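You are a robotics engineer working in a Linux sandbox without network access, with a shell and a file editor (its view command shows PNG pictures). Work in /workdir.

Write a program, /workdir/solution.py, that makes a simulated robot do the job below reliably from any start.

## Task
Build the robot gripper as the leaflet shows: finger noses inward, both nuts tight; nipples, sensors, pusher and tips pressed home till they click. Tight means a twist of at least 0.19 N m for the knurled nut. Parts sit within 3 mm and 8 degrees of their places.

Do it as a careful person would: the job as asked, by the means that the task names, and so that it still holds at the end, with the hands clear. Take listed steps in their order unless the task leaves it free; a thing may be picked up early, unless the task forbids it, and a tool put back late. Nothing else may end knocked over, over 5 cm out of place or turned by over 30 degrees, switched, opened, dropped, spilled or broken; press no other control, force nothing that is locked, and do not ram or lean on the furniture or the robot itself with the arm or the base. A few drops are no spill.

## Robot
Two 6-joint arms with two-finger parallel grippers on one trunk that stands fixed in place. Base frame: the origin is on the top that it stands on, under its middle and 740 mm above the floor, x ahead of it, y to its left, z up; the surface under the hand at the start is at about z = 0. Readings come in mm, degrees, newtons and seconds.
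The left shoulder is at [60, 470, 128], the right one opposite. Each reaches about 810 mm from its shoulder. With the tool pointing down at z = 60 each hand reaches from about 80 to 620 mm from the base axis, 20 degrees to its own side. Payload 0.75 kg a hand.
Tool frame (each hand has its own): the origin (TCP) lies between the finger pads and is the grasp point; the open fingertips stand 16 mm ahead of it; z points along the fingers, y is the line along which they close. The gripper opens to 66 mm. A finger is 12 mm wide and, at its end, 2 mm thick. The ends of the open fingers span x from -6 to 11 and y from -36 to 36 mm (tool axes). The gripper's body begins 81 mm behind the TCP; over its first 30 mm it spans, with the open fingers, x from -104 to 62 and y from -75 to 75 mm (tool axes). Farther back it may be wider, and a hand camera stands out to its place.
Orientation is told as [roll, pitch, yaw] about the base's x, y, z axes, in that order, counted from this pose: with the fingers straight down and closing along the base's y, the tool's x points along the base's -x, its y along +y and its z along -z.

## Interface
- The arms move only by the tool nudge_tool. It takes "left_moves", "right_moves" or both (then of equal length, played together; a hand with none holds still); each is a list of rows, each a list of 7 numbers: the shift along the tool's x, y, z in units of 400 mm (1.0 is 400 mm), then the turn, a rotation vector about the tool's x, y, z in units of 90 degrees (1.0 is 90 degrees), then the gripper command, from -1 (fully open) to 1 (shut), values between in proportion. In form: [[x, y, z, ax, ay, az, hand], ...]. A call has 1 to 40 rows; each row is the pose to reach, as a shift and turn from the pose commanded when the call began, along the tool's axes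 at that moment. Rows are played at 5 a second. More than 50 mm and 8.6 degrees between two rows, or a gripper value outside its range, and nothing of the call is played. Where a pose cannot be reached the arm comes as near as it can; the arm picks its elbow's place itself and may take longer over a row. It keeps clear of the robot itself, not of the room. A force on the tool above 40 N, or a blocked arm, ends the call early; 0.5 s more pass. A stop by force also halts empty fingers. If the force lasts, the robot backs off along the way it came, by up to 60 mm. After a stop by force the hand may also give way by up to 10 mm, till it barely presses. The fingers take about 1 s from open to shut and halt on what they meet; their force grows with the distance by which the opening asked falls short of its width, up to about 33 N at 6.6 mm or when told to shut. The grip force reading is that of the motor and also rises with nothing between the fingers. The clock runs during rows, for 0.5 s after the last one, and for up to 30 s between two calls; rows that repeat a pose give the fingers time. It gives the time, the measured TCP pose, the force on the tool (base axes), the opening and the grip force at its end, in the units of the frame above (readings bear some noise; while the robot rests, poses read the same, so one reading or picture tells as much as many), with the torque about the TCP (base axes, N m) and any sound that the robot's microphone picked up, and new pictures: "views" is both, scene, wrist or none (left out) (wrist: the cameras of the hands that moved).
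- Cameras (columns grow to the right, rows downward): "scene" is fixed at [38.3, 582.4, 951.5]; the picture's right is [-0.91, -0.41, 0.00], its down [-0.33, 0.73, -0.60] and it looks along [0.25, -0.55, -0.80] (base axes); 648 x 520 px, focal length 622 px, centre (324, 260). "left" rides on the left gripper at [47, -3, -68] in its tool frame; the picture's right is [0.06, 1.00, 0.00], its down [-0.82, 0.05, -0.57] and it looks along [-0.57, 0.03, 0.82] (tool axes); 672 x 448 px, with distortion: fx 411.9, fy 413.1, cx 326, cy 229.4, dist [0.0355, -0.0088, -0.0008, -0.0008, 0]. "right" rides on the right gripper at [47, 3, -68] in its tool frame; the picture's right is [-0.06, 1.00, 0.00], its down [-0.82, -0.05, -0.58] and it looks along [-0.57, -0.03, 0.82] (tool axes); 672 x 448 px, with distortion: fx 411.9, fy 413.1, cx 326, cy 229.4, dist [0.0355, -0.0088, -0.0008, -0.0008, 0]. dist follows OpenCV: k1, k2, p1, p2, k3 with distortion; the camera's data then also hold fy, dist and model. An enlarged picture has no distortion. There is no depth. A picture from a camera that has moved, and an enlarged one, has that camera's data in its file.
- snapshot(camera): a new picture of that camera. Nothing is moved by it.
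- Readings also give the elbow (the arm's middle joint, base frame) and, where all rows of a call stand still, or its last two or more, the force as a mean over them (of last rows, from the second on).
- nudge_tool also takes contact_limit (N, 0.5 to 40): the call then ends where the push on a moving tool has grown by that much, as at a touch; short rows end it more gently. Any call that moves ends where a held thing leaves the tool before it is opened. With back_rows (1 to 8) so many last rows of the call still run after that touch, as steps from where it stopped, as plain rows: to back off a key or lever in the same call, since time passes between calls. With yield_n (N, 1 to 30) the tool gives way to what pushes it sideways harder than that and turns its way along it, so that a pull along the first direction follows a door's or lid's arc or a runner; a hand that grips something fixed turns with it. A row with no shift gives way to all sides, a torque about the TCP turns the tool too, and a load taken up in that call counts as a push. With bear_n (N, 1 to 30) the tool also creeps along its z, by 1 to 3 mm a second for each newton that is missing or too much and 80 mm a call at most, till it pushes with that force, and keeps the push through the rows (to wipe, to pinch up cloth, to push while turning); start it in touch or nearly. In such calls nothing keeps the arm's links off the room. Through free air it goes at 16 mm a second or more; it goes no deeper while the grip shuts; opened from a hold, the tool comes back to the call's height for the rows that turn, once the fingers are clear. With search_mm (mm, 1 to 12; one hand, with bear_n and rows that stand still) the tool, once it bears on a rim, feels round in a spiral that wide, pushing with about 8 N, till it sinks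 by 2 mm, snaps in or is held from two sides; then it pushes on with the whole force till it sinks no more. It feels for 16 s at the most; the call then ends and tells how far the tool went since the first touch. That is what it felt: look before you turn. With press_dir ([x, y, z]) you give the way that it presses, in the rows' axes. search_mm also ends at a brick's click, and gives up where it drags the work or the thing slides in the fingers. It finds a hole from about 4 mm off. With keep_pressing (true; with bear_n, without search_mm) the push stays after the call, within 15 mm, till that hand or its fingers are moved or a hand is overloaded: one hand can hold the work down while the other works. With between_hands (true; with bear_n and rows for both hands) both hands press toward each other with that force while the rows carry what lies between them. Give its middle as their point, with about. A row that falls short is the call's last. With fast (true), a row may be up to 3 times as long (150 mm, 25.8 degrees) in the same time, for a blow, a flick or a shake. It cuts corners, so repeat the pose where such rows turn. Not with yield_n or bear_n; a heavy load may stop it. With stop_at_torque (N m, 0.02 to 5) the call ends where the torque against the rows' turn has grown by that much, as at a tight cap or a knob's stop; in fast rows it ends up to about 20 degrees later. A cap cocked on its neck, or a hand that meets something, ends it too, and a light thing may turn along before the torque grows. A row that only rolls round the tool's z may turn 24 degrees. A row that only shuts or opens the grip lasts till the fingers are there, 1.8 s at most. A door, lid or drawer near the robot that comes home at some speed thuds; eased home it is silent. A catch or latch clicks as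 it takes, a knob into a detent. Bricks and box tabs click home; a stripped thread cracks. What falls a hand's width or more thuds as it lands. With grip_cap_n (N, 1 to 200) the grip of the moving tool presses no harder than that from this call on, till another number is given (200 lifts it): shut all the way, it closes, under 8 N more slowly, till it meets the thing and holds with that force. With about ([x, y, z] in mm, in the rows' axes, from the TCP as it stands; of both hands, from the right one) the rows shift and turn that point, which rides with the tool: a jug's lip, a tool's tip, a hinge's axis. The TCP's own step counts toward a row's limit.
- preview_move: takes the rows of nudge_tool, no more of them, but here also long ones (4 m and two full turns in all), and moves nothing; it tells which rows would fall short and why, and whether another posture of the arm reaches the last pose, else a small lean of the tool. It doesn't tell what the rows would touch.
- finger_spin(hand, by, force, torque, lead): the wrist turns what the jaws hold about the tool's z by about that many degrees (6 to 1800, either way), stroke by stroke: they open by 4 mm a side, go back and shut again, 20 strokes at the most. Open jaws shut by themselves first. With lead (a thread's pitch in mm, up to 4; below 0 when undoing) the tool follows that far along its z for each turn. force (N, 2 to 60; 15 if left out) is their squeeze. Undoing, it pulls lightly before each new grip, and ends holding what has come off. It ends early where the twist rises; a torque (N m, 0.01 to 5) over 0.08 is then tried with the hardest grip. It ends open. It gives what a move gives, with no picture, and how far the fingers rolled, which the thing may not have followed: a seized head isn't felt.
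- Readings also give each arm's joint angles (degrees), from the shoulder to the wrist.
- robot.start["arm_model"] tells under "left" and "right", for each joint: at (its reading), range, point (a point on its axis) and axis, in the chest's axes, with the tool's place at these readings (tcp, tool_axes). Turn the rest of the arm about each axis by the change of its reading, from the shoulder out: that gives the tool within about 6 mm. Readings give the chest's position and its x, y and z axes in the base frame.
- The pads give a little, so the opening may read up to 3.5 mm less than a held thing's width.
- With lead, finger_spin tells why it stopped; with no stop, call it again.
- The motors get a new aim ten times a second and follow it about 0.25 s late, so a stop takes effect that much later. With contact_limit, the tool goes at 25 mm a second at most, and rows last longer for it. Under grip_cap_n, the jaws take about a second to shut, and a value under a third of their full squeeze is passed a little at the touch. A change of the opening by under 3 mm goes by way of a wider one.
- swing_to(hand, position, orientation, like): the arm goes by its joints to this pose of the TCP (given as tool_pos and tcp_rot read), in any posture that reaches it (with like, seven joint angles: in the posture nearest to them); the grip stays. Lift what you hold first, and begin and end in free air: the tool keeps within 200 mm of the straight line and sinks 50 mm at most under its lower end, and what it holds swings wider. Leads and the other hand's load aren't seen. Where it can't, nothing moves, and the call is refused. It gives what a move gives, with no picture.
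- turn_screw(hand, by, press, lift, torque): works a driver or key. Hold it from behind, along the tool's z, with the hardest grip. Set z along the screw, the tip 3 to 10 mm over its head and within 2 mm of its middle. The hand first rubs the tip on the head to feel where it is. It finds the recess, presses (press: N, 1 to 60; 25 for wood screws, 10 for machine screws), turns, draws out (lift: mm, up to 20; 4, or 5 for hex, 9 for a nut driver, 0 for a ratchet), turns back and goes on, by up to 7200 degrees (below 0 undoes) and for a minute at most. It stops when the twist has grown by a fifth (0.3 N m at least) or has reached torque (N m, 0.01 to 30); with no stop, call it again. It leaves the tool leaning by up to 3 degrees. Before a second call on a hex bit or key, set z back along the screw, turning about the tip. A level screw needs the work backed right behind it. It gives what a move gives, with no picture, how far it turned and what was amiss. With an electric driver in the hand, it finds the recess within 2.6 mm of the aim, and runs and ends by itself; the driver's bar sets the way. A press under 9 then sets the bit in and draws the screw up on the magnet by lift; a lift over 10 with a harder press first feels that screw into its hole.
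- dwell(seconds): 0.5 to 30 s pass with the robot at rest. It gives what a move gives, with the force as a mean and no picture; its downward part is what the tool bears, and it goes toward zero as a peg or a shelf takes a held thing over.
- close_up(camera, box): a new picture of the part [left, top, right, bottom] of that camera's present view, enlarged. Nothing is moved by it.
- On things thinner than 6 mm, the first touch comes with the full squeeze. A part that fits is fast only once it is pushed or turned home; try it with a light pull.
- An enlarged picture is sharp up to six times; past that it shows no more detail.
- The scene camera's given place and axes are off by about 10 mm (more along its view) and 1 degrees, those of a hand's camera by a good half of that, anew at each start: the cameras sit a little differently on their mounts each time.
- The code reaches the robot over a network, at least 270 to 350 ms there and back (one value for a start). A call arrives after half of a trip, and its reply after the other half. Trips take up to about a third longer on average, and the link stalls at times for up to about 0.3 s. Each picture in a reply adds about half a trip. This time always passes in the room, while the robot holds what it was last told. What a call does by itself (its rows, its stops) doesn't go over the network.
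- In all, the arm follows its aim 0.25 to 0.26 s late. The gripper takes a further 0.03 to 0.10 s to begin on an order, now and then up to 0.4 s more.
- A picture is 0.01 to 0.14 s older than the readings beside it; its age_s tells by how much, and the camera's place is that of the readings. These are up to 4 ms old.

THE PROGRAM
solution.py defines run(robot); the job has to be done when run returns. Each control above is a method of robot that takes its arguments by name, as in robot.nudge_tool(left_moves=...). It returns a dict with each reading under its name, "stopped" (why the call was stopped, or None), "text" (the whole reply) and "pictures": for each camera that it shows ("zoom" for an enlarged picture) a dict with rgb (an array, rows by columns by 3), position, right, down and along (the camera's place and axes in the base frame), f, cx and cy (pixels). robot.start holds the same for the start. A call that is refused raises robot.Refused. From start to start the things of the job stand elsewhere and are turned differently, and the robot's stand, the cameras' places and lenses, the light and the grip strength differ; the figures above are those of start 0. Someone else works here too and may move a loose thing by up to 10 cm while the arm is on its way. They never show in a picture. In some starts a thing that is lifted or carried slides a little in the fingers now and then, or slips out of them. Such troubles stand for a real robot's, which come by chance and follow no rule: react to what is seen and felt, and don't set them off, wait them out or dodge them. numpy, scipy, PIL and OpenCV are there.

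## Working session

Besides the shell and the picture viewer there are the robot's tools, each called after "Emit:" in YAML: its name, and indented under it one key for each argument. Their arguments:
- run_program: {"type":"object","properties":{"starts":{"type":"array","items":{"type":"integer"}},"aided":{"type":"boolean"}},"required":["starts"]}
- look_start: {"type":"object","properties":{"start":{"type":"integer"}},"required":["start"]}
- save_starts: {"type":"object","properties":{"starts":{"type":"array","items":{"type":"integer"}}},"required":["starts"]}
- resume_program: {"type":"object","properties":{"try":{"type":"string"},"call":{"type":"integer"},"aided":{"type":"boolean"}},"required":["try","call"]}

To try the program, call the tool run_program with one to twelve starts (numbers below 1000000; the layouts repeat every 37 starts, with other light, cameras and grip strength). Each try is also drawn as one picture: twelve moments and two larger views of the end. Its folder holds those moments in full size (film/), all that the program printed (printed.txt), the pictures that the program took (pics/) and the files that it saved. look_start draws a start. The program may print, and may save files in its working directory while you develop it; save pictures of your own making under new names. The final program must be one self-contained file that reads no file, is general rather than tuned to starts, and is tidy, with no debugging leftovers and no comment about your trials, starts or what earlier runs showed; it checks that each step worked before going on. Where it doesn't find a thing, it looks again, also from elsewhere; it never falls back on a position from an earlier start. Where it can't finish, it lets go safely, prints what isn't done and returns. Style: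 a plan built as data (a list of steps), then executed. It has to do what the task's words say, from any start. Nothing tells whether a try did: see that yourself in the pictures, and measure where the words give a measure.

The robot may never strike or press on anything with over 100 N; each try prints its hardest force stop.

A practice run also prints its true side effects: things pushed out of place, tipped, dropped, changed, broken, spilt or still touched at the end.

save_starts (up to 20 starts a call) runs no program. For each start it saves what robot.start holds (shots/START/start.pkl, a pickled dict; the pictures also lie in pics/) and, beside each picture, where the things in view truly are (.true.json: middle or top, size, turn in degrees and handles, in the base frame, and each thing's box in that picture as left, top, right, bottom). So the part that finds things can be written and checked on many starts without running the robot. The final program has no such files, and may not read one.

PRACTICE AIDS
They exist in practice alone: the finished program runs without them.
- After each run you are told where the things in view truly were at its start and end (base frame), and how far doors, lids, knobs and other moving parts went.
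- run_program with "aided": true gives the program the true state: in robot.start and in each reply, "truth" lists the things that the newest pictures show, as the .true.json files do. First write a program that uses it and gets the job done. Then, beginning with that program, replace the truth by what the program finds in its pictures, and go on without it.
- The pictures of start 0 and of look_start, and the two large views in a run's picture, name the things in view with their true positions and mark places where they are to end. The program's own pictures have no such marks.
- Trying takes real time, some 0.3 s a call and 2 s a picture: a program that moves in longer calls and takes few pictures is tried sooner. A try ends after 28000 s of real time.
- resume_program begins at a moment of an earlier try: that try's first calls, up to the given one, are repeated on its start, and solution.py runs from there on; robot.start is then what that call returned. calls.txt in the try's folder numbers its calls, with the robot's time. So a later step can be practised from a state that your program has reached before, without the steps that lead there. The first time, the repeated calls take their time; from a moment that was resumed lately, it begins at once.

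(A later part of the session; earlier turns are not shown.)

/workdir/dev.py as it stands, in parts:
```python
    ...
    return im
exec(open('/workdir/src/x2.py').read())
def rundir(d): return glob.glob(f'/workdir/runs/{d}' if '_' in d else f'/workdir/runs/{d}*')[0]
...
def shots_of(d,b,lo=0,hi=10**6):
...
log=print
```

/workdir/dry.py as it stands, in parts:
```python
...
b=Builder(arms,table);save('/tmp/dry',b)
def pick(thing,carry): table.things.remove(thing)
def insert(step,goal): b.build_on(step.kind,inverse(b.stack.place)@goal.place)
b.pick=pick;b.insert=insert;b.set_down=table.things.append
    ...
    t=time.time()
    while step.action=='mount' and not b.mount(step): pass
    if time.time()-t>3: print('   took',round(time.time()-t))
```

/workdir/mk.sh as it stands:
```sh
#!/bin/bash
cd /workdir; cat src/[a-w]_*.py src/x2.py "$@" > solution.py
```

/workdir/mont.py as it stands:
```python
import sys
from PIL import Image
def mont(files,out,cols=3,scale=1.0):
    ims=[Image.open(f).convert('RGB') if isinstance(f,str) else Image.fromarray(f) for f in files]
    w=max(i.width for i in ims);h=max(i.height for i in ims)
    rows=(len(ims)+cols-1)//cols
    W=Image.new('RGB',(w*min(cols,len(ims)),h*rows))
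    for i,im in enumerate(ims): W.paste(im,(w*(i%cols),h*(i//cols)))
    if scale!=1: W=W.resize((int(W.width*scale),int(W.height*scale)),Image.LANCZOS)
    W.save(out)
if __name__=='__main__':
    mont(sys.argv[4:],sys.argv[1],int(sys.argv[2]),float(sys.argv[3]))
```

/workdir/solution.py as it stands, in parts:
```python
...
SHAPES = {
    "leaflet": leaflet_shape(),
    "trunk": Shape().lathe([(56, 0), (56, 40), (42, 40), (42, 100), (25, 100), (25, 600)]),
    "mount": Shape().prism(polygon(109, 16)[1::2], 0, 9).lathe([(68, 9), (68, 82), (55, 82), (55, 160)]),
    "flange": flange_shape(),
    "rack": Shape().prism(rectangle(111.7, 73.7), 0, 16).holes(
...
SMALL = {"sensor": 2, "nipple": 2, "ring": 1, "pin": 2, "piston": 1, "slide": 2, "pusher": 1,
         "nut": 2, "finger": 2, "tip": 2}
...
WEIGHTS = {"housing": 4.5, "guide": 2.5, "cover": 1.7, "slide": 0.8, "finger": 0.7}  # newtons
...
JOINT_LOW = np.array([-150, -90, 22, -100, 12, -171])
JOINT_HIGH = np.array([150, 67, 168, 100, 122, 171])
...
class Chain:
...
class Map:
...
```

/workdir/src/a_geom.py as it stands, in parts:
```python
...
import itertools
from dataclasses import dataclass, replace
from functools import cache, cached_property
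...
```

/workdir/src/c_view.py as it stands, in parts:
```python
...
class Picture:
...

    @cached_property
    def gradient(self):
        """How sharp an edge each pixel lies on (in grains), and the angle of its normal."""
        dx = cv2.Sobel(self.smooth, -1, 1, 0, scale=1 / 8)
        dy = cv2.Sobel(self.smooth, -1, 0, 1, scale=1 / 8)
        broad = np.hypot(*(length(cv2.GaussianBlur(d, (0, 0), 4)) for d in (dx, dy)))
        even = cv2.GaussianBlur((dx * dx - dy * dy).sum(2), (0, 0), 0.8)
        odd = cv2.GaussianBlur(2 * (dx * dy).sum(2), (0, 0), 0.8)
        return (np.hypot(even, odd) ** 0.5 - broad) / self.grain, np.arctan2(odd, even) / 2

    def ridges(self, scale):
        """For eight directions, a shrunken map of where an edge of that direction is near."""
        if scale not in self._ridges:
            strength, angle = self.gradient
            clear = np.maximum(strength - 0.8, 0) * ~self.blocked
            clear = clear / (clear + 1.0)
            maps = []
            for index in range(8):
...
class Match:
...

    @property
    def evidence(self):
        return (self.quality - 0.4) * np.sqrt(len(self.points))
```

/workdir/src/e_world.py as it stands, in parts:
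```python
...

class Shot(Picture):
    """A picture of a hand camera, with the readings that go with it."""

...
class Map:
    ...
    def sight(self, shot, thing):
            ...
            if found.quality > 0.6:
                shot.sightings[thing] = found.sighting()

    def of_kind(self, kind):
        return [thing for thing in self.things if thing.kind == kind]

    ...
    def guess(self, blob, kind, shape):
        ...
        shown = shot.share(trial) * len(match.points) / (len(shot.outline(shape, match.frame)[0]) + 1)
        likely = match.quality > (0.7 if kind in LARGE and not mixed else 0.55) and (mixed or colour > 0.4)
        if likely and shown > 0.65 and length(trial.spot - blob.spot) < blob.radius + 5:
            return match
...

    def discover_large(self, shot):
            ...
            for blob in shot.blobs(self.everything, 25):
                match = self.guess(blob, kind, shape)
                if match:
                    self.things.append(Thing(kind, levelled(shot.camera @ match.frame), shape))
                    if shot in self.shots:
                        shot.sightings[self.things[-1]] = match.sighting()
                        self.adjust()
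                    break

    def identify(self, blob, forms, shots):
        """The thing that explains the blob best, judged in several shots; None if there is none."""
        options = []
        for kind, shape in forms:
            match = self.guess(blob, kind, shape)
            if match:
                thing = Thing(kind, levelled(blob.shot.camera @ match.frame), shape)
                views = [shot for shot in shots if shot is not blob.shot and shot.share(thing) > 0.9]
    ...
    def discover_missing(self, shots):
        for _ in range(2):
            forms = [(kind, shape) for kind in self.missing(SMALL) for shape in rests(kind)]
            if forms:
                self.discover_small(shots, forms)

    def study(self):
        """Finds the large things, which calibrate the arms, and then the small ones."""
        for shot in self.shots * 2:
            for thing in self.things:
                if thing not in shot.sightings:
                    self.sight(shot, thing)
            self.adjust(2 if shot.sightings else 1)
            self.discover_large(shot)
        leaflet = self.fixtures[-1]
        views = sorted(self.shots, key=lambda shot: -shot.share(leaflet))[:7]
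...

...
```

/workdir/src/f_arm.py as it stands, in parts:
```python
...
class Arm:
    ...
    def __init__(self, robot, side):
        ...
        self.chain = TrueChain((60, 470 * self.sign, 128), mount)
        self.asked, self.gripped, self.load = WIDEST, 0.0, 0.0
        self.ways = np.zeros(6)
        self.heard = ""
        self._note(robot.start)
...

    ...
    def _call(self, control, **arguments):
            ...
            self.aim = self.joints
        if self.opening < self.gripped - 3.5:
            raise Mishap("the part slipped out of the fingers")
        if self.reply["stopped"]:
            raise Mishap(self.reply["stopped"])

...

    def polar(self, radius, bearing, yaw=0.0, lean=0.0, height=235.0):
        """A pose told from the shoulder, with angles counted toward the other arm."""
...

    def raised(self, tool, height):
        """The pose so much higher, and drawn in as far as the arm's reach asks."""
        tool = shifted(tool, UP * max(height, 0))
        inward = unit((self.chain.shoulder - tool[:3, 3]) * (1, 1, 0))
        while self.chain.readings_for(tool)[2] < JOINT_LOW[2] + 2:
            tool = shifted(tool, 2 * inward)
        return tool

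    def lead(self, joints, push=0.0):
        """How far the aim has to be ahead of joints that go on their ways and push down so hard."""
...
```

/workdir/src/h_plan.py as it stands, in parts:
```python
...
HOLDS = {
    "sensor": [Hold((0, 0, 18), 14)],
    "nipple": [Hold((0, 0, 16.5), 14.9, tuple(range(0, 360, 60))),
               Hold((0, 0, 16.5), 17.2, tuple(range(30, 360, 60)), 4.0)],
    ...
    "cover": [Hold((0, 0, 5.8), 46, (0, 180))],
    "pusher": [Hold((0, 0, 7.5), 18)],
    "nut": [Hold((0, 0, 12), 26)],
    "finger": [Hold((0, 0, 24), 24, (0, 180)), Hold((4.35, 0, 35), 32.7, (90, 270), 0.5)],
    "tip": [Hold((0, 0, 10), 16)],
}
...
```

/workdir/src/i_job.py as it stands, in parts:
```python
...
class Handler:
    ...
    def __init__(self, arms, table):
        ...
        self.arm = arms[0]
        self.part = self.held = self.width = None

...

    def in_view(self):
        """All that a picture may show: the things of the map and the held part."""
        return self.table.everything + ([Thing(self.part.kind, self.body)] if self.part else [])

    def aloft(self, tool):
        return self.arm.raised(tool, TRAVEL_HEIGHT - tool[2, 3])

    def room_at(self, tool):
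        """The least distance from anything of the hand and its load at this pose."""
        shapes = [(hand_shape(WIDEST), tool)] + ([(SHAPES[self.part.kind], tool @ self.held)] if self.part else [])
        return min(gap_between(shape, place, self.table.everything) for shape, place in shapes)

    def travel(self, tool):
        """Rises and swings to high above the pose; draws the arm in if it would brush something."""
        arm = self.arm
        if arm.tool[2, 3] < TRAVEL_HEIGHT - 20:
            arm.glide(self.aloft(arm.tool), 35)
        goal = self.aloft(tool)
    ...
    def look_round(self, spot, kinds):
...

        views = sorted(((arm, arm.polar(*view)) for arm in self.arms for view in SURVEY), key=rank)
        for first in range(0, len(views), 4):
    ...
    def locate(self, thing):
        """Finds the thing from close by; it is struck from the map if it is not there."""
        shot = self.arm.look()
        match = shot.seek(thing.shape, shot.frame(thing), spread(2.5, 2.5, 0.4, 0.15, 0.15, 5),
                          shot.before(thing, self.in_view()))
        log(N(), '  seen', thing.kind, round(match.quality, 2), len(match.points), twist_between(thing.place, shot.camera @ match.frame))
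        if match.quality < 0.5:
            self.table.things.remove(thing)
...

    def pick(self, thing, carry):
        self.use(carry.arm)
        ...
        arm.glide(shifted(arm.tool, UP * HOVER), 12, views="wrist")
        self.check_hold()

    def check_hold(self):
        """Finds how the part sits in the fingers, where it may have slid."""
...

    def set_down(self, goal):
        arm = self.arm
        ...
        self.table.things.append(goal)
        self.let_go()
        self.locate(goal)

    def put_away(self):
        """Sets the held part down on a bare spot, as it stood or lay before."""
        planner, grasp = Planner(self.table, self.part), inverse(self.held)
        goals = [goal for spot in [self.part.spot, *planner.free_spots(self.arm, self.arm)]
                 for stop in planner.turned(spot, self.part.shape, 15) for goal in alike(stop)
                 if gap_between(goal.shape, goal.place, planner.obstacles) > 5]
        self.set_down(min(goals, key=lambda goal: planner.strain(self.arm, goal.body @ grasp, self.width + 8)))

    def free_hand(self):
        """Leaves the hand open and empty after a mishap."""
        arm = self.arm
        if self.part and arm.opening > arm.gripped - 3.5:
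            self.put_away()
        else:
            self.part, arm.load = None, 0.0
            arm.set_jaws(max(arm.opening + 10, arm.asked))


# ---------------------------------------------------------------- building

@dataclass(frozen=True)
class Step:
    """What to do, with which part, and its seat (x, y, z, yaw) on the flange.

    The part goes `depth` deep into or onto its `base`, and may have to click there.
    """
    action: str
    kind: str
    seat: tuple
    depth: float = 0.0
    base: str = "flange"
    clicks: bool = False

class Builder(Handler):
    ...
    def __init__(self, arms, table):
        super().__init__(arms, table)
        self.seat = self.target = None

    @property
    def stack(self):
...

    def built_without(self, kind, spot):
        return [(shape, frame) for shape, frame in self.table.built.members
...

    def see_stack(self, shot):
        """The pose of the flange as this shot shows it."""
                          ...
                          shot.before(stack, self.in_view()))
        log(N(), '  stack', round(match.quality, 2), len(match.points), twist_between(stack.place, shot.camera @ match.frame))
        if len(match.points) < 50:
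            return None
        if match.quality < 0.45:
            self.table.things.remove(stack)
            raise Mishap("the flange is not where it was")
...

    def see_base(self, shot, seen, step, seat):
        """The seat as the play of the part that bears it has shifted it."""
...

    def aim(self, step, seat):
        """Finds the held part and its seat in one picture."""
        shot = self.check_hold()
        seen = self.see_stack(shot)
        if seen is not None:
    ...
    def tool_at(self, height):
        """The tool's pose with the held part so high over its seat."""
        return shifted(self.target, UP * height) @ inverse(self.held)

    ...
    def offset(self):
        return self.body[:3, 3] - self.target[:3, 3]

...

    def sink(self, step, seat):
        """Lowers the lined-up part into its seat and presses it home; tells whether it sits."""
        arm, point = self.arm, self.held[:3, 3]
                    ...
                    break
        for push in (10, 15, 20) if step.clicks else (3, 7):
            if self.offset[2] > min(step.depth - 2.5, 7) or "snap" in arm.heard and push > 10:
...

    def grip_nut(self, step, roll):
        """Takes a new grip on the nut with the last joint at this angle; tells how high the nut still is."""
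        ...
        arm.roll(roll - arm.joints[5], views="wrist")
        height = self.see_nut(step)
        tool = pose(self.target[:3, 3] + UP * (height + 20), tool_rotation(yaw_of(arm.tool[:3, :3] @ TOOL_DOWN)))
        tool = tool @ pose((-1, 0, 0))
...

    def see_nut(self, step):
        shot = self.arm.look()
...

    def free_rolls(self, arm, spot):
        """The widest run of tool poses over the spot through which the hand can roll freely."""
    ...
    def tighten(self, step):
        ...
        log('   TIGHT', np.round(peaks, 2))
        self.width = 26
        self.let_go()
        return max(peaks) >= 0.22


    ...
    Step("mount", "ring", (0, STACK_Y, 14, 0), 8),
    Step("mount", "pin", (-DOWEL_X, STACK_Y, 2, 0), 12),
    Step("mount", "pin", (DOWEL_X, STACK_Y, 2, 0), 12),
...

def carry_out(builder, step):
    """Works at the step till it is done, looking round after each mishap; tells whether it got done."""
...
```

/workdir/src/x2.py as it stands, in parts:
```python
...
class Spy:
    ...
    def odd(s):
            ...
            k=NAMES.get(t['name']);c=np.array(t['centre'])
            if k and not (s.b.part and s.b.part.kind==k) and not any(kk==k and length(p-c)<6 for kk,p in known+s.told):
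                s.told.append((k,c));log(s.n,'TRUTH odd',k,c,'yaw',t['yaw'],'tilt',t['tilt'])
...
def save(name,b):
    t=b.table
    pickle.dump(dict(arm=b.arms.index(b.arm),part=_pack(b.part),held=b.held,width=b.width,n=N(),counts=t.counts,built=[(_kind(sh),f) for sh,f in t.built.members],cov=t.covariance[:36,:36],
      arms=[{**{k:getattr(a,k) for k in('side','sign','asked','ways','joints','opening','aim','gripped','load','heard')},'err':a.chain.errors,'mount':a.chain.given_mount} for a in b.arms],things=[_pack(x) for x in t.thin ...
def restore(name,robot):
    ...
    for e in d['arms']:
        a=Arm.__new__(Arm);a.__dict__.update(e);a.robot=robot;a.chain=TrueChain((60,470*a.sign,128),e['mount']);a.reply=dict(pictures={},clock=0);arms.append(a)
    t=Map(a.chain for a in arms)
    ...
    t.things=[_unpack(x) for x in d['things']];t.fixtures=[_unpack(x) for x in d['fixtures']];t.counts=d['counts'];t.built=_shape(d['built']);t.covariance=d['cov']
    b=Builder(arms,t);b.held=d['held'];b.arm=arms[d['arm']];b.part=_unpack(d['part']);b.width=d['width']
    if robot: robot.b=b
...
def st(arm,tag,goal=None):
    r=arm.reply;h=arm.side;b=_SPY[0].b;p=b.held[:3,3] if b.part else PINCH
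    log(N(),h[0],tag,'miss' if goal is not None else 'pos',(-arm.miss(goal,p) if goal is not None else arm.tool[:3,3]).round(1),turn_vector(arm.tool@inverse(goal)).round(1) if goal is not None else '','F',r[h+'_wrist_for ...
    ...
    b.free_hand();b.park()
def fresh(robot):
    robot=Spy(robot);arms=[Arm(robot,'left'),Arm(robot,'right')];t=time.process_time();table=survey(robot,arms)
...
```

View /tmp/a.png

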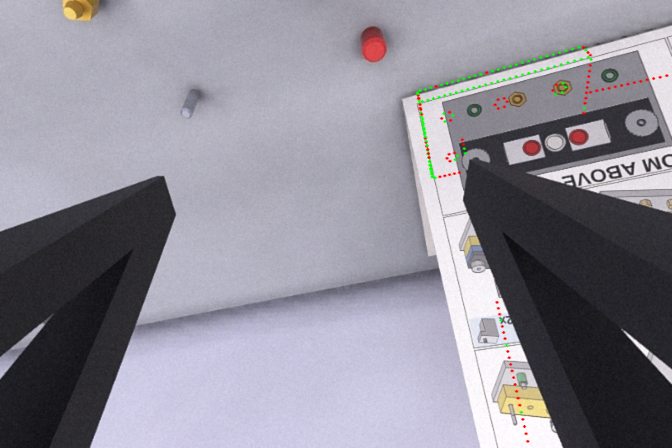

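```bash
cd /workdir && ls -d runs/0*_start*/ | while read d; do [ -f $d/calls.pkl ] && echo -n "$(basename $d):$(du -m $d/calls.pkl | cut -f1) "; done; python3 - <<'E'
import re
p='/workdir/src/e_world.py';s=open(p).read()
s=s.replace('''        likely = match.quality > (0.7 if kind in LARGE and not mixed else 0.55) and (mixed or colour > 0.4)
        if likely and shown''','''        if kind in LARGE and not mixed:
            likely = match.quality > 0.7 and colour > 0.65
        else:
            likely = match.quality > 0.55 and (mixed or colour > 0.4)
        log2('  large', kind, round(match.quality, 2), round(colour, 2), round(shown, 2)) if kind in LARGE and match.quality > 0.65 else 0
        if likely and shown''')
s=s.replace('''                match = self.guess(blob, kind, shape)
                if match:
                    self.things.append(Thing(kind, levelled(shot.camera @ match.frame), shape))
                    if shot in self.shots:
                        shot.sightings[self.things[-1]] = match.sighting()
                        self.adjust()
                    break
''','''                match = self.guess(blob, kind, shape)
                thing = match and Thing(kind, levelled(shot.camera @ match.frame), shape)
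                if thing and gap_between(shape, thing.place, self.everything) > -4:
                    self.things.append(thing)
                    if shot in self.shots:
                        shot.sightings[thing] = match.sighting()
                        self.sight_everywhere(thing)
                    break

    def sight_everywhere(self, thing):
        self.adjust()
        for shot in sorted(self.shots, key=lambda shot: -shot.share(thing)):
            if thing not in shot.sightings and self.sight(shot, thing):
                self.adjust()
''')
s=s.replace('''                shot.sightings[thing] = found.sighting()

''','''                shot.sightings[thing] = found.sighting()
        return thing in shot.sightings

''')
s=s.replace('''        for shot in self.shots * 2:
            for thing in self.things:
                if thing not in shot.sightings:
                    self.sight(shot, thing)
            self.adjust(2 if shot.sightings else 1)
            self.discover_large(shot)
''','''        for _ in range(2):
            for shot in self.shots:
                self.discover_large(shot)
            for thing in self.things:
                self.sight_everywhere(thing)
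''')
h='/workdir/src/h_plan.py';t=open(h).read()
m=re.search(r'def gap_between.*?return gap\n\n\n',t,re.S);t=t.replace(m.group(0),'')
s=s.replace('class Shot(Picture):',m.group(0)+'class Shot(Picture):')
t=t.replace('Hold((0, 0, 18), 14)','Hold((0, 0, 21), 14)').replace('(0, 0, 16.5)','(0, 0, 18.5)').replace('Hold((0, 0, 10), 16)','Hold((0, 0, 12), 16)').replace('Hold((0, 0, 7.5), 18)','Hold((0, 0, 8.5), 18)')
open(p,'w').write(s);open(h,'w').write(t)
E
cat sv.py | head -30
```

```text
009_start10:3 009_start19:3 009_start6:3 010_start10:27 010_start19:27 011_start10:8 012_start10:20 015_start10:4 016_start10:20 017_start10:1 018_start10:61 019_start10:12 020_start10:1 021_start10:7 022_start10:8 023_start10:7 024_start10:1 025_start10:6 026_start10:43 027_start10:1 028_start10:1 029_start10:1 030_start10:13 031_start10:1 032_start10:1 033_start10:1 034_start1:79 034_start10:89 034_start19:39 034_start6:79 035_start6:1 from dev import *
import time
MOUNTS={'left':pose([47.07,-2.95,-68.92],turn([-28.07,-26.45,83.61])),'right':pose([46.98,2.85,-68.22],turn([-26.86,-28.53,90.2]))}
NAMES={'gripper flange':'flange','yellow housing':'housing','blue guide plate':'guide','black cover plate':'cover','green sensor':'sensor','brass hose nipple':'nipple','orange cushion ring':'ring','dowel pin':'pin','piston':'piston','jaw slide':'slide','gripper finger':'finger'}
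def meas(r,h): return pose(r[h+'_tool_pos'],Rotation.from_euler('xyz',r[h+'_tcp_rot'],degrees=True).as_matrix()@TOOL_DOWN)
def setup(s):
    L,sc=pickle.load(open(f'runs/008_start{s}/log.pkl','rb'))
    ch={h:TrueChain([60,y,128],MOUNTS[h]) for h,y in(('left',470),('right',-470))}
    M=Map(ch.values());T={}
    for h in L:
        E=[e['r'] for e in L[h] if e['r']['pictures']]
        q=[M.see_jaws(r['pictures'][h],ch[h],r[h+'_opening']) for r in E[:2]]
        for r in E:
            M.shots.append(Shot(r['pictures'][h],ch[h],ch[h].joints(meas(r,h)),r[h+'_opening']))
            for t in r['truth']: T[tuple(t['centre'])]=t
    TT=[]
    for t in T.values():
        k=NAMES.get(t['name'],t['name'].split()[-1]);P=flat_pose(*t['centre'][:2],0,t['yaw'])
        TT.append(Thing(k,P@pose([-4.35,0,0]) if k=='finger' else P))
    return M,ch,TT,sc
if __name__=='__main__':
  for s in map(int,sys.argv[1:]):
    t0=time.time();M,ch,TT,sc=setup(s);print('setup',time.time()-t0,len(M.jaw_sightings))
    M.things=[Thing(t.kind,t.place@flat_pose(10,-10,0,2)) for t in TT if t.kind in LARGE];M.adjust()
    for p in range(3):
        for sh in M.shots:
            for t in M.things: M.sight(sh,t)
            if p==0 and sh.sightings: M.adjust()
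        M.adjust(3);print([len(sh.sightings) for sh in M.shots],time.time()-t0)
        for c in ch.values(): print(c.errors)
```

```bash
cd /workdir && python3 - <<'E'
p='/workdir/src/c_view.py';s=open(p).read()
old=s[s.index('    @cached_property\n    def quality(self):'):s.index('    @property\n    def evidence')]
new='''    @cached_property
    def scores(self):
        near = np.exp(-0.5 * (self.errors(self.frame) / 0.9) ** 2)
        return np.minimum(self.clear / 0.35, 1) * near

    @property
    def quality(self):
        """The share of the expected edges that the picture bears out."""
        return float(np.mean(self.scores)) if len(self.points) >= 6 else 0.0

    @property
    def weakest(self):
        """That share among the edges of the direction that fits worst."""
        weights = (self.normals @ polygon(1, 12)[:6].T) ** 4
        return float(np.min((self.scores @ weights + 4 * self.quality) / (weights.sum(0) + 4)))

'''
open(p,'w').write(s.replace(old,new))
E
cat > an21.py <<'E'
from dev import *
import re
for d in sys.argv[1:]:
    R=rundir(d);S=sorted(int(os.path.basename(f)[1:-4]) for f in glob.glob(R+'/s*.pkl'))
    for l in open(R+'/log.txt'):
        m=re.match(r'(\d+) seen (housing|guide|cover)',l)
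        if not m: continue
        n=int(m[1]);b=restore(R+'/s%d.pkl'%max(x for x in S if x<n),None);sh=shots_of(d,b,n,n)[n]
        t=b.table.of_kind(m[2])[0];o=[]
        for dx in (0,15,-30,45,-70):
            t2=replace(t,place=t.place@pose((dx,0,0)))
            k=sh.seek(t.shape,sh.frame(t2),spread(2.5,2.5,.4,.15,.15,5));o.append('%.2f/%.2f/%d'%(k.quality,k.weakest,twist_between(t.place,sh.camera@k.frame)[0]))
        print(d,n,m[2],o)
E
python3 an21.py 034_start1 034_start6 034_start10 | head -8; (for d in 034_start19 034_start1 010_start10; do python3 dry.py $d | head -1 | cut -c1-330; done > /tmp/o1 &  for d in 034_start6 034_start10 010_start19; do python3 dry.py $d | head -1| cut -c1-330; done > /tmp/o2; wait) 2>/dev/null; cat /tmp/o1 /tmp/o2 | sed 's/array//g; s/[(),]//g'; grep large log2.txt
```

```text
034_start1 288 housing ['0.99/0.99/0', '0.56/0.14/14', '0.61/0.19/-30', '0.50/0.13/44', '0.61/0.23/-69']
034_start1 331 guide ['0.97/0.96/1', '0.67/0.20/5', '0.67/0.48/-31', '0.56/0.52/40', '0.73/0.48/-71']
034_start1 410 cover ['0.93/0.90/0', '0.60/0.27/14', '0.57/0.16/-26', '0.48/0.22/41', '0.68/0.30/-67']
034_start1 426 cover ['0.93/0.91/2', '0.59/0.22/15', '0.58/0.17/-26', '0.51/0.34/42', '0.68/0.30/-65']
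034_start6 289 housing ['0.99/0.98/0', '0.62/0.20/7', '0.54/0.25/-30', '0.66/0.25/46', '0.39/0.14/-64']
034_start6 335 guide ['0.95/0.94/0', '0.85/0.60/1', '0.64/0.41/-32', '0.51/0.36/40', '0.76/0.52/-72']
034_start6 417 cover ['0.92/0.91/1', '0.92/0.91/1', '0.57/0.16/-30', '0.50/0.30/41', '0.66/0.30/-66']
034_start10 219 housing ['0.65/0.27/1', '0.60/0.21/16', '0.62/0.16/-19', '0.61/0.15/42', '0.42/0.12/-69']
108 [] ['cover' [370. 339.] 0.0 'flange' [250.  94.] 0.0 'housing' [101. 305.] 0.0 'guide' [266. 293.] 0.0 'rack' [192. -96.] 0.0 'pin' [ 417. -257.] 2.0 'pin' [329. 223.] 1.8 'nipple' [ 341. -284.] 3.2 'nipple' [ 250.
61 [] ['guide' [394. 387.] 0.0 'cover' [228. 345.] 0.0 'flange' [361. 145.] 0.0 'rack' [289. -92.] 0.0 'housing' [178. 150.] 0.0 'sensor' [252. 105.] 1.9 'tip' [ 273. -258.] 3.5 'pin' [ 226. -343.] 2.4 'nipple' [ 186.
48 [] ['cover' [279. 297.] 0.0 'housing' [426. -75.] 0.0 'flange' [197.  43.] 0.0 'guide' [ 57. 291.] 0.0 'rack' [ 237. -197.] 0.0 'pin' [ 169. -110.] 2.8 'tip' [ 375. -467.] 3.2 'pusher' [ 328. -271.] 2.2 'finger' [ 1
87 [] ['guide' [340. 449.] 0.0 'cover' [347. 237.] 0.0 'flange' [310.  84.] 0.0 'rack' [ 243. -143.] 0.0 'housing' [ 43. 279.] 0.0 'sensor' [306. -40.] 1.7 'tip' [ 429. -239.] 2.4 'tip' [317. -93.] 3.2 'sensor' [ 343.
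51 [] ['cover' [279. 296.] 0.0 'housing' [426. -75.] 0.0 'flange' [197.  43.] 0.0 'guide' [ 57. 291.] 0.0 'rack' [ 237. -197.] 0.0 'pin' [ 169. -111.] 2.8 'tip' [ 374. -467.] 3.2 'pusher' [ 328. -271.] 2.4 'nipple' [ 3
68 [] ['cover' [370. 339.] 0.0 'guide' [265. 292.] 0.0 'flange' [250.  94.] 0.0 'housing' [101. 305.] 0.0 'rack' [192. -96.] 0.0 'pin' [ 417. -257.] 1.9 'pin' [329. 223.] 1.8 'nipple' [ 341. -284.] 3.3 'nipple' [ 250.
large cover 0.81 1.0 0.77
large rack 0.72 0.19 0.23
large rack 0.7 0.02 0.65
large flange 0.87 1.0 0.53
large flange 0.86 1.0 0.53
large rack 0.66 0.47 0.48
large housing 0.97 0.95 0.95
large flange 0.84 1.0 0.88
large rack 0.69 0.73 0.81
large guide 0.73 0.88 0.17
large guide 0.94 0.94 1.0
large rack 0.94 0.99 0.77
```

```bash
cd /workdir && cp -r src src_old2 && python3 - <<'E'
import re
def sub(s,a,b,n=1):
    assert s.count(a)>=1,a
    return s.replace(a,b) if n==0 else s.replace(a,b,n)
def between(s,a,b,new):
    i=s.index(a);j=s.index(b,i) if b else len(s)
    return s[:i]+new+s[j:]
p='/workdir/src/f_arm.py';s=open(p).read()
s=sub(s,'''        self.asked, self.gripped, self.load = WIDEST, 0.0, 0.0
''','''        self.asked, self.gripped, self.load = WIDEST, 0.0, 0.0
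        self.part = self.held = None
''')
s=between(s,'    def raised(self','    def lead(','''    def raised(self, tool, height):
        """The pose so much higher, drawn in and tilted as far as the arm's reach asks."""
        tool = shifted(tool, UP * max(height, 0))
        inward = unit((self.chain.shoulder - tool[:3, 3]) * (1, 1, 0))
        while self.chain.readings_for(tool)[2] < JOINT_LOW[2] + 2:
            tool = shifted(tool, 2 * inward)
        return self.chain.true_tool(self.chain.readings_for(tool).clip(JOINT_LOW - 3, JOINT_HIGH + 3))

''')
s=sub(s,'''    def polar(self''','''    @property
    def body(self):
        """Where the held part is."""
        return self.tool @ self.held

    @property
    def clicked(self):
        """Whether a part was heard to click home, and not to come loose after that."""
        return self.heard.rfind("snap") > self.heard.rfind("pop")

    def polar(self''')
s=sub(s,'''        if self.opening < self.gripped - 3.5:
''','''        if self.opening < self.gripped - 3.5:
            self.part, self.gripped, self.load = None, 0.0, 0.0
''')
open(p,'w').write(s)

p='/workdir/src/i_job.py';s=open(p).read()
s=between(s,'        self.part = self.held = self.width = None','    def aloft(','''
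    def in_view(self):
        """All that a picture may show: the things of the map and the held part."""
        arm = self.arm
        return self.table.everything + ([Thing(arm.part.kind, arm.body)] if arm.part else [])

''')
s=sub(s,'''        shapes = [(hand_shape(WIDEST), tool)] + ([(SHAPES[self.part.kind], tool @ self.held)] if self.part else [])
''','''        arm = self.arm
        shapes = [(hand_shape(WIDEST), tool)] + ([(SHAPES[arm.part.kind], tool @ arm.held)] if arm.part else [])
''')
s=sub(s,'for arm in self.arms for view in SURVEY)','for arm in self.arms if not arm.part for view in SURVEY)')
s=sub(s,"round(match.quality, 2), len(match.points), twist_between(thing.place, shot.camera @ match.frame))\n        if match.quality < 0.5:","round(match.quality, 2), round(match.weakest, 2), len(match.points), twist_between(thing.place, shot.camera @ match.frame))\n        if match.quality < 0.5 or thing.kind in LARGE and match.weakest < 0.58:")
s=between(s,'    def pick(self','    def check_hold','''    def grip(self, thing, carry):
        self.use(carry.arm)
        arm = self.arm
        self.travel(thing.body @ carry.grasp)
        arm.asked = carry.width + 14
        arm.glide(shifted(thing.body @ carry.grasp, UP * HOVER), views="wrist")
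        self.locate(thing)
        self.come_down(thing.body @ carry.grasp)
        arm.set_jaws(0, grip_cap_n=6 if thing.kind == "ring" else 200)
        st(arm, 'shut', thing.body @ carry.grasp)
        if abs(arm.opening + 1 - carry.width) > 4:
            raise Mishap(f"the fingers missed the {thing.kind}")
        self.table.things.remove(thing)
        arm.part, arm.gripped = thing, arm.opening
        arm.held = inverse(arm.tool) @ thing.body
        arm.held[1, 3] -= apply(arm.held @ carry.grasp, PINCH)[1]

    def pick(self, thing, carry):
        """Grips and lifts the thing; puts it straight back if it does not come up as it stood."""
        self.grip(thing, carry)
        arm, tool = self.arm, self.arm.tool
        arm.load = WEIGHTS.get(thing.kind, 0.0)
        arm.glide(shifted(tool, UP * HOVER), 12, views="wrist")
        if self.check_hold(arm.look()) < 0.35:
            self.come_down(tool)
            self.let_go()
            raise Mishap(f"the {thing.kind} hangs askew")

''')
s=between(s,'    def check_hold','    def set_down','''    def check_hold(self, shot):
        """Finds how the part sits in the fingers, where it may have slid; tells how sure that is."""
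        arm, mount = self.arm, self.arm.chain.mount
        lever = retell(pose(-PINCH) @ arm.held)

        def fit(slide, slack):
            frame = inverse(mount) @ shifted(arm.held, -slide * arm.tool[2, :3])
            return shot.fit(SHAPES[arm.part.kind], frame, lever @ slack @ lever.T, (10, 6, 4, 2.5, 1.5))

        match = fit(0, spread(1, 0.4, 0.5, 1, 2, 1))
        slid = max((fit(slide, spread(2, 0.4, 1.5, 1, 5, 2)) for slide in (-6, -3, 0, 3, 6, 9)),
                   key=lambda option: option.evidence)
        log(N(), '  held', round(match.quality, 2), len(match.points), twist_between(arm.held, mount @ match.frame), *(['SLID', round(slid.quality, 2), len(slid.points), twist_between(arm.held, mount @ slid.frame)] if slid.quality > match.quality + 0.05 else []))
        if slid.quality > match.quality + 0.08:
            match = slid
        arm.held = mount @ match.frame
        return match.quality

    def let_go(self):
        """Opens as wide as there is room, and lifts the hand off."""
        arm = self.arm
        arm.relax()
        roomy = gap_between(hand_shape(round(arm.opening) + 17), arm.tool, self.table.everything) > 3
        arm.part = None
        arm.set_jaws(arm.opening + (17 if roomy else 9))
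        st(arm, 'open')
        arm.glide(arm.raised(arm.tool, HOVER), 12, views="wrist")

''')
s=between(s,'    def put_away','# ---------------------------------------------------------------- building','''    def put_away(self):
        """Sets the held part down on a bare spot, as it stood or lay before."""
        arm, part = self.arm, self.arm.part
        planner, grasp = Planner(self.table, part), inverse(arm.held)

        def cost(goal):
            strain = planner.strain(arm, goal.body @ grasp, round(arm.opening) + 9)
            return min(strain, 50 - arm.margin(goal.body @ grasp)) + length(goal.spot - part.spot) / 200

        self.set_down(min((goal for spot in [part.spot, *planner.free_spots(arm, arm)]
                           for stop in planner.turned(spot, part.shape, 15) for goal in alike(stop)
                           if gap_between(goal.shape, goal.place, planner.obstacles) > 5), key=cost))

    def free_hands(self):
        """Leaves both hands open and empty."""
        for arm in self.arms:
            if arm.part:
                self.use(arm)
                self.put_away()
            elif not arm.asked:
                arm.set_jaws(arm.opening + 10)

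    def recover(self, kind):
        """After a mishap: frees the hands, and finds the flange and the parts of this kind anew."""
        spot = self.arm.tool[:2, 3]
        if self.table.missing(["flange"]) and any(arm.part for arm in self.arms):
            self.look_round(spot, ["flange"])
        self.free_hands()
        self.look_round(spot, [kind, "flange"])


''')
s=sub(s,'        self.seat = self.target = None\n','        self.seat = self.target = None\n        self.done = set()\n')
s=between(s,'    def built_without','    def see_stack','''    def rebuild(self, step, seat):
        """Notes that the step's part sits at this pose on the flange or, given None, is not there."""
        before = self.table.built.members
        members = [(shape, frame) for shape, frame in before
                   if shape is not SHAPES[step.kind] or length(frame[:2, 3] - step.seat[:2]) > 1]
        if seat is None:
            self.done -= {other for other in self.done if (other.kind, other.seat[0]) == (step.kind, step.seat[0])}
        else:
            members.append((SHAPES[step.kind], seat))
        self.table.counts[step.kind] -= len(members) - len(before)
        self.stack.shape = self.table.built = group(members)

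''')
s=sub(s,"round(match.quality, 2), len(match.points), twist_between(stack.place","round(match.quality, 2), round(match.weakest, 2), len(match.points), twist_between(stack.place")
s=sub(s,'        if match.quality < 0.45:\n            self.table.things.remove(stack)','        if match.quality < 0.45 or match.weakest < 0.3:\n            self.table.things.remove(stack)')
s=between(s,'    def see_base','    def aim(','''    def member(self, shot, seen, kind, spot):
        """The pose on the flange of the built part nearest to the spot, and all that may hide it."""
        members, frame = self.table.built.members, inverse(shot.camera) @ seen
        place = min((place for shape, place in members if shape is SHAPES[kind]),
                    key=lambda place: length(place[:3, 3] - spot))
        others = [(shape, frame @ other) for shape, other in members if other is not place]
        return place, others + shot.before(self.stack, self.in_view())

    def see_base(self, shot, seen, step, seat):
        """The seat as the play of the part that bears it has shifted it."""
        base, others = self.member(shot, seen, step.base, seat[:3, 3])
        frame, rock = inverse(shot.camera) @ seen, 40 / SHAPES[step.base].radius
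        match = shot.seek(SHAPES[step.base], frame @ base, spread(1, 1, 0.2, rock, rock, rock), others)
        log(N(), '  base', round(match.quality, 2), len(match.points), twist_between(frame @ base, match.frame))
        if len(match.points) < 30 or match.quality < 0.55:
            return self.seat
        return inverse(frame) @ match.frame @ inverse(base) @ seat

    def see_seated(self, step):
        """How high over its seat the picture shows the step's part; it is struck off if it is not there."""
        shot, shape = self.arm.look(), SHAPES[step.kind]
        seen = self.see_stack(shot)
        seen = self.stack.place if seen is None else seen
        place, others = self.member(shot, seen, step.kind, step.seat[:3])
        self.target = seen @ levelled(place, step.seat[2])
        frame = inverse(shot.camera) @ self.target
        match = max((shot.fit(shape, frame @ pose(UP * height), spread(0.3, 0.3, 1.5, 0.3, 0.3, 2), others=others)
                     for height in (0, 3, 6)), key=lambda option: option.quality)
        log(N(), '  seated', step.kind, round(match.quality, 2), len(match.points), twist_between(frame, match.frame))
        if match.quality < 0.35 and len(match.points) > 30:
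            self.rebuild(step, None)
            raise Mishap(f"the {step.kind} is not in its place")
        return twist_between(frame, match.frame)[2]

''')
s=sub(s,'        shot = self.check_hold()\n','        shot = self.arm.look()\n        self.check_hold(shot)\n')
s=sub(s,'self.check_hold()','self.check_hold(arm.look())',0)
s=sub(s,'''    def sink(self, step, seat):
        """Lowers the lined-up part into its seat and presses it home; tells whether it sits."""''','''    def sink(self, step):
        """Lowers the lined-up part into its seat, feeling for the way; tells whether it is nearly home."""''')
s=between(s,'        for push in (10, 15, 20) if step.clicks','    def grip_nut','''        return self.offset[2] < min(step.depth - 2.5, 7) and length(self.offset[:2]) < 6

    def press_home(self, step):
        """Presses ever harder till the part clicks or, if it is not to click, is down; tells whether it is."""
        arm = self.arm
        for push in (8, 14, 20) if step.clicks else (3, 7):
            if arm.clicked:
                break
            arm.press(push, views="wrist")
            st(arm, 'pressed %d' % push, self.tool_at(0))
            self.check_hold(arm.look())
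            if not step.clicks and self.offset[2] < 2:
                return True
        return arm.clicked

    def press_again(self, step, seat):
        """Takes a new hold of a part that stands loose in its seat, and presses it home."""
        thing = Thing(step.kind, self.stack.place @ seat)
        self.rebuild(step, None)
        self.table.things.append(thing)
        planner = Planner(self.table, thing)
        carry = cheapest(planner.carry(arm, thing, [thing], HOVER, SLIGHT_LEANS) for arm in self.arms)
        if not carry:
            raise Mishap(f"the {step.kind} cannot be reached")
        self.grip(thing, carry)
        self.arm.heard = ""
        self.press_home(step)
        self.rebuild(step, seat)
        self.let_go()

    def insert(self, step, goal):
        arm = self.arm
        self.seat = seat = inverse(self.stack.place) @ goal.place
        self.target = goal.place
        if step.kind in LARGE:
            self.travel(self.vantage())
            self.aim(step, seat)
        self.travel(self.tool_at(0))
        for attempt in range(5):
            for height in (60, 12):
                arm.glide(arm.raised(self.tool_at(0), step.depth + height), views="wrist")
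                self.aim(step, seat)
            save('m', self)
            if self.sink(step) and (self.press_home(step) or attempt > 0 and step.kind in SMALL):
                break
            log('   NOT SEATED', self.offset)
            arm.glide(arm.raised(arm.tool, step.depth + 12 - self.offset[2]), 8)
        else:
            raise Mishap(f"the {step.kind} does not go in")
        log('   SEATED', attempt, self.offset)
        self.rebuild(step, seat)
        self.let_go()
        height = self.see_seated(step)
        if step.clicks and not arm.clicked:
            log('   PRESS AGAIN', arm.heard)
            self.press_again(step, seat)
        if self.arm.clicked if step.clicks else height < 2.5:
            self.done.add(step)
        else:
            log('   LOOSE', height)
            self.rebuild(step, None)
            self.table.things.append(Thing(step.kind, shifted(self.stack.place @ seat, UP * max(height, 0))))

    def mount(self, step):
        """Moves a part one stage on: upright, into reach, or into its seat."""
        seats = alike(Thing(step.kind, self.stack.place @ flat_pose(*step.seat)))
        for thing in sorted(self.table.of_kind(step.kind),
                            key=lambda thing: lean_of(thing.body) + length(thing.spot - seats[0].spot) / 100):
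            planner = Planner(self.table, thing)
            if thing.shape is SHAPES[thing.kind]:
                carry = planner.toward_seat(self.arms, seats, step.depth + 12)
            else:
                carry = planner.toward_upright(self.arms)
            if carry:
                log('##', N(), step.kind, round(lean_of(thing.body)), thing.spot.round(), carry.arm.side, 'direct' if carry.goal in seats else carry.goal.spot, 'cost', round(carry.cost, 1), 'lean', round(180 - lean_of(thing.body @ carry.grasp)), 'joints', carry.arm.chain.joints(thing.body @ carry.grasp).round(), carry.arm.chain.joints(carry.goal.body @ carry.grasp).round())
                self.pick(thing, carry)
                return self.insert(step, carry.goal) if carry.goal in seats else self.set_down(carry.goal)
        raise Mishap(f"no {step.kind} is there to be taken")

''')
s=between(s,'    def see_nut','    def free_rolls','')
s=sub(s,'        height = self.see_nut(step)\n','        height = self.see_seated(step)\n        self.rebuild(step, shifted(flat_pose(*step.seat), UP * height))\n')
s=sub(s,'''        self.width = 26
        self.let_go()
        return max(peaks) >= 0.22
''','''        self.let_go()
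        if max(peaks) >= 0.22 and self.see_seated(step) < 2.5:
            self.done.add(step)
''')
s=sub(s,'return shifted(self.target, UP * height) @ inverse(self.held)','return shifted(self.target, UP * height) @ inverse(self.arm.held)')
s=sub(s,'return self.body[:3, 3]','return self.arm.body[:3, 3]')
s=s.replace('self.held','arm.held').replace('self.part','arm.part')
s=between(s,'def carry_out',None,'''def carry_out(builder, plan):
    """Works at the first step that is not done, and looks round after each mishap."""
    tries, troubled = Counter(), False
    while step := next((step for step in plan if step not in builder.done), None):
        tries[step] += 1
        if tries[step] > 14:
            return
        begin(builder, step, tries[step])
        try:
            if troubled:
                builder.recover(step.kind)
                troubled = False
            getattr(builder, step.action)(step)
            truth_of(step) if step in builder.done else 0
        except Mishap as mishap:
            log('!!', N(), mishap, builder.arm.tool[:3, 3], builder.arm.reply["clock"])
            save('e', builder)
            print(f"{step.action} {step.kind}: {mishap}")
            troubled = True
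''')
open(p,'w').write(s)
p='/workdir/src/a_geom.py';s=open(p).read();s=sub(s,'from dataclasses','from collections import Counter\nfrom dataclasses');open(p,'w').write(s)
p='/workdir/src/x2.py';s=open(p).read()
s=sub(s,'not (s.b.part and s.b.part.kind==k)','not (s.b.arm.part and s.b.arm.part.kind==k)')
s=sub(s,'part=_pack(b.part),held=b.held,width=b.width,','done=[PLAN.index(x) for x in b.done],')
s=sub(s,"'load','heard')},","'load','heard','held')},'part':_pack(a.part),")
s=sub(s,'a.robot=robot;','a.robot=robot;a.part=_unpack(e["part"]);')
s=sub(s,"b.held=d['held'];b.arm=arms[d['arm']];b.part=_unpack(d['part']);b.width=d['width']","b.arm=arms[d['arm']];b.done={PLAN[i] for i in d['done']}")
s=sub(s,'b=_SPY[0].b;p=b.held[:3,3] if b.part else PINCH','p=arm.held[:3,3] if arm.part else PINCH')
s=between(s,'def go(','def fresh','''def begin(b,step,n):
    log('=== STEP',PLAN.index(step),step.action,step.kind,'try',n,'call',N(),'t',b.arm.reply.get('clock'));save('s',b)
    _SPY[0].np+=n>3
    if _SPY[0].np>12: raise KeyboardInterrupt
def go(b,last=99):
    try:
        carry_out(b,PLAN[:last])
        left=[i for i,x in enumerate(PLAN[:last]) if x not in b.done];log('FAILED' if left else 'ALL DONE',left)
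        b.free_hands()
        if not left:
            b.travel(pose(b.stack.place[:3,3]*(1,1,0)+unit((b.arm.chain.shoulder-b.stack.place[:3,3])*(1,1,0))*150,b.arm.polar(300,55)[:3,:3]));b.arm.look();log('FINAL')
            for x in PLAN[:last]: truth_of(x)
        b.park()
    except KeyboardInterrupt: log('FAILED gave up')
    except Exception: log('CRASH',traceback.format_exc()[-900:])
''')
open(p,'w').write(s)
p='/workdir/src/i_job.py';s=open(p).read();s=s.replace('STACK_Y, 2, 0), 12)','STACK_Y, 3, 0), 11)');open(p,'w').write(s)
p='/workdir/dry.py';s=open(p).read()
s=sub(s,'b.build_on(step.kind,inverse(b.stack.place)@goal.place)','b.rebuild(step,inverse(b.stack.place)@goal.place);b.done.add(step)')
s=sub(s,"not b.mount(step): pass","step not in b.done: b.mount(step)");open(p,'w').write(s)
E
cat > ed.py <<'E'
class F:
    def __init__(s,n):
        import glob;s.p=glob.glob(f'/workdir/src/{n}*.py')[0];s.s=open(s.p).read()
    def __enter__(s): return s
    def __exit__(s,e,*a):
        if not e: open(s.p,'w').write(s.s)
    def sub(s,a,b,n=1):
        assert a in s.s,a
        s.s=s.s.replace(a,b) if n==0 else s.s.replace(a,b,n)
    def between(s,a,b,new):
        i=s.s.index(a);j=s.s.index(b,i) if b else len(s.s);s.s=s.s[:i]+new+s.s[j:]
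E
./mk.sh full.py; python3 -m pyflakes solution.py 2>/dev/null | head; python3 dry.py 034_start19 | tail -n +2 | cut -c1-70; cat full.py
```

```text
## 0 sensor 0 [171. 157.] left direct cost 2.5 lean 0 joints [-70.   7
## 0 sensor 0 [334. 166.] left direct cost 2.4 lean 0 joints [-48.  20
## 0 nipple 0 [ 250. -227.] right [168. -12.] cost 5.9 lean 0 joints [
## 0 nipple 0 [168. -12.] left direct cost 3.2 lean 0 joints [-77.  34
   took 4
## 0 nipple 0 [ 341. -284.] right direct cost 4.3 lean 10 joints [ 36.
## 0 ring 0 [ 85. -95.] left direct cost 8.0 lean 0 joints [-87.  52. 
   took 11
## 0 pin 0 [329. 223.] left direct cost 2.6 lean 0 joints [-42.  13. 1
## 0 pin 0 [ 417. -257.] right direct cost 3.5 lean 10 joints [ 31.  1
## 0 housing 0 [101. 305.] left direct cost 2.5 lean 0 joints [-77. -2
## 0 piston 0 [ 94. -17.] left direct cost 5.2 lean 10 joints [-82.  3
## 0 guide 0 [266. 293.] left direct cost 3.2 lean 0 joints [-41.  -0.
## 0 slide 0 [135.  96.] left direct cost 2.8 lean 0 joints [-79.  15.
## 0 slide 0 [347. -89.] right direct cost 5.6 lean 10 joints [56. 27.
## 0 cover 0 [370. 339.] left direct cost 3.4 lean 0 joints [-23.  10.
## 0 pusher 0 [ 332. -224.] right direct cost 5.2 lean 20 joints [  31
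## 0 nut 0 [345.  88.] left direct cost 2.2 lean 0 joints [-54.  31.  
## 0 nut 0 [ 358. -143.] right direct cost 2.8 lean 10 joints [ 49.  2
## 0 finger 0 [128. 165.] left direct cost 2.4 lean 0 joints [-78.   4
## 0 finger 0 [293. -52.] right [ 300. -144.] cost 6.7 lean 0 joints [
## 0 finger 0 [ 300. -144.] right direct cost 4.0 lean 20 joints [ 64.
   took 8
## 0 tip 0 [391. -16.] left direct cost 4.4 lean 20 joints [-51.  43. 
## 0 tip 0 [ 418. -123.] right direct cost 4.2 lean 20 joints [44. 24.
def run(robot):
    go(fresh(robot))
```

```bash
cd /workdir && python3 - <<'E'
from ed import F
with F('i_') as f: f.sub('arm, point = self.arm, arm.held[:3, 3]','arm, point = self.arm, self.arm.held[:3, 3]')
E
./mk.sh full.py; cat > rep.sh <<'E'
#!/bin/bash
for d in /workdir/runs/$1_start*; do echo "-- $(basename $d) $(grep '=== STEP' $d/log.txt | tail -1 | cut -d' ' -f8-)"; grep -h "^!!\|HEARD\|NOT SEATED\|AGAIN\|LOOSE\|FAILED\|ALL DONE\|CRASH\|TRUTH odd\|missing \['" $d/log.txt | cut -c1-${2:-110} | head -${3:-14}; done
E
chmod +x rep.sh
```

```text
(no output)
```

Emit:
run_program:
  starts: [0,2,3,4,5,7,8,9]
  aided: true

```text
start 0: the simulator could not run this start; take another

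start 2: the simulator could not run this start; take another

start 3: the simulator could not run this start; take another

start 4: the program did not end by itself; ended at 99 s after 63 calls; force stops 0; side effects: none; picture: runs/036_start4/film.png
truly, at the start (base frame, mm): gripper flange middle [384.0, 128.0, 37.0], turned -70.0 degrees; dowel pin middle [297.0, -250.0, 15.0], turned 180.0 degrees; orange cushion ring middle [184.0, -318.0, 5.0], turned -7.0 degrees; yellow housing middle [219.0, 212.0, 12.0], turned -104.0 degrees; piston middle [338.0, -252.0, 24.0], turned 27.0 degrees; blue guide plate middle [281.0, 443.0, 7.0], turned -13.0 degrees; jaw slide middle [289.0, -371.0, 18.0], turned -41.0 degrees; jaw slide middle [85.0, 36.0, 18.0], turned 131.0 degrees; black cover plate middle [498.0, 420.0, 5.0], turned -132.0 degrees; gripper finger middle [147.0, -50.0, 24.0], turned -124.0 degrees; gripper finger middle [153.0, 86.0, 24.0], turned 150.0 degrees; brass hose nipple middle [497.0, -352.0, 17.0], turned -176.0 degrees; brass hose nipple middle [200.0, -19.0, 17.0], turned 166.0 degrees; green sensor middle [227.0, 45.0, 18.0], turned 54.0 degrees; green sensor middle [326.0, -180.0, 18.0], turned 106.0 degrees; knurled nut middle [389.0, -180.0, 9.0], turned 19.0 degrees
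truly, at the end (base frame, mm): gripper flange middle [384.0, 128.0, 37.0], turned -70.0 degrees; dowel pin middle [297.0, -250.0, 15.0], turned 180.0 degrees; orange cushion ring middle [184.0, -318.0, 5.0], turned -7.0 degrees; yellow housing middle [219.0, 212.0, 12.0], turned -104.0 degrees; piston middle [338.0, -252.0, 24.0], turned 27.0 degrees; blue guide plate middle [281.0, 443.0, 7.0], turned -13.0 degrees; jaw slide middle [289.0, -371.0, 18.0], turned -41.0 degrees; jaw slide middle [85.0, 36.0, 18.0], turned 131.0 degrees; black cover plate middle [498.0, 420.0, 5.0], turned -132.0 degrees; gripper finger middle [147.0, -50.0, 24.0], turned -124.0 degrees; gripper finger middle [153.0, 86.0, 24.0], turned 150.0 degrees; brass hose nipple middle [497.0, -352.0, 17.0], turned -176.0 degrees; brass hose nipple middle [200.0, -19.0, 17.0], turned 166.0 degrees; green sensor middle [227.0, 45.0, 18.0], turned 54.0 degrees; green sensor middle [326.0, -180.0, 18.0], turned 106.0 degrees; knurled nut middle [389.0, -180.0, 9.0], turned 19.0 degrees

start 5: the simulator could not run this start; take another

start 7: the simulator could not run this start; take another

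start 8: the simulator could not run this start; take another

start 9: the simulator could not run this start; take another
```

```bash
cd /workdir && ./rep.sh 036
```

```text
-- 036_start0 
-- 036_start2 
-- 036_start3 
-- 036_start4 
-- 036_start5 
-- 036_start7 
-- 036_start8 
-- 036_start9 grep: /workdir/runs/036_start0/log.txt: No such file or directory
grep: /workdir/runs/036_start0/log.txt: No such file or directory
grep: /workdir/runs/036_start2/log.txt: No such file or directory
grep: /workdir/runs/036_start2/log.txt: No such file or directory
grep: /workdir/runs/036_start3/log.txt: No such file or directory
grep: /workdir/runs/036_start3/log.txt: No such file or directory
grep: /workdir/runs/036_start4/log.txt: No such file or directory
grep: /workdir/runs/036_start4/log.txt: No such file or directory
grep: /workdir/runs/036_start5/log.txt: No such file or directory
grep: /workdir/runs/036_start5/log.txt: No such file or directory
grep: /workdir/runs/036_start7/log.txt: No such file or directory
grep: /workdir/runs/036_start7/log.txt: No such file or directory
grep: /workdir/runs/036_start8/log.txt: No such file or directory
grep: /workdir/runs/036_start8/log.txt: No such file or directory
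grep: /workdir/runs/036_start9/log.txt: No such file or directory
grep: /workdir/runs/036_start9/log.txt: No such file or directory
```

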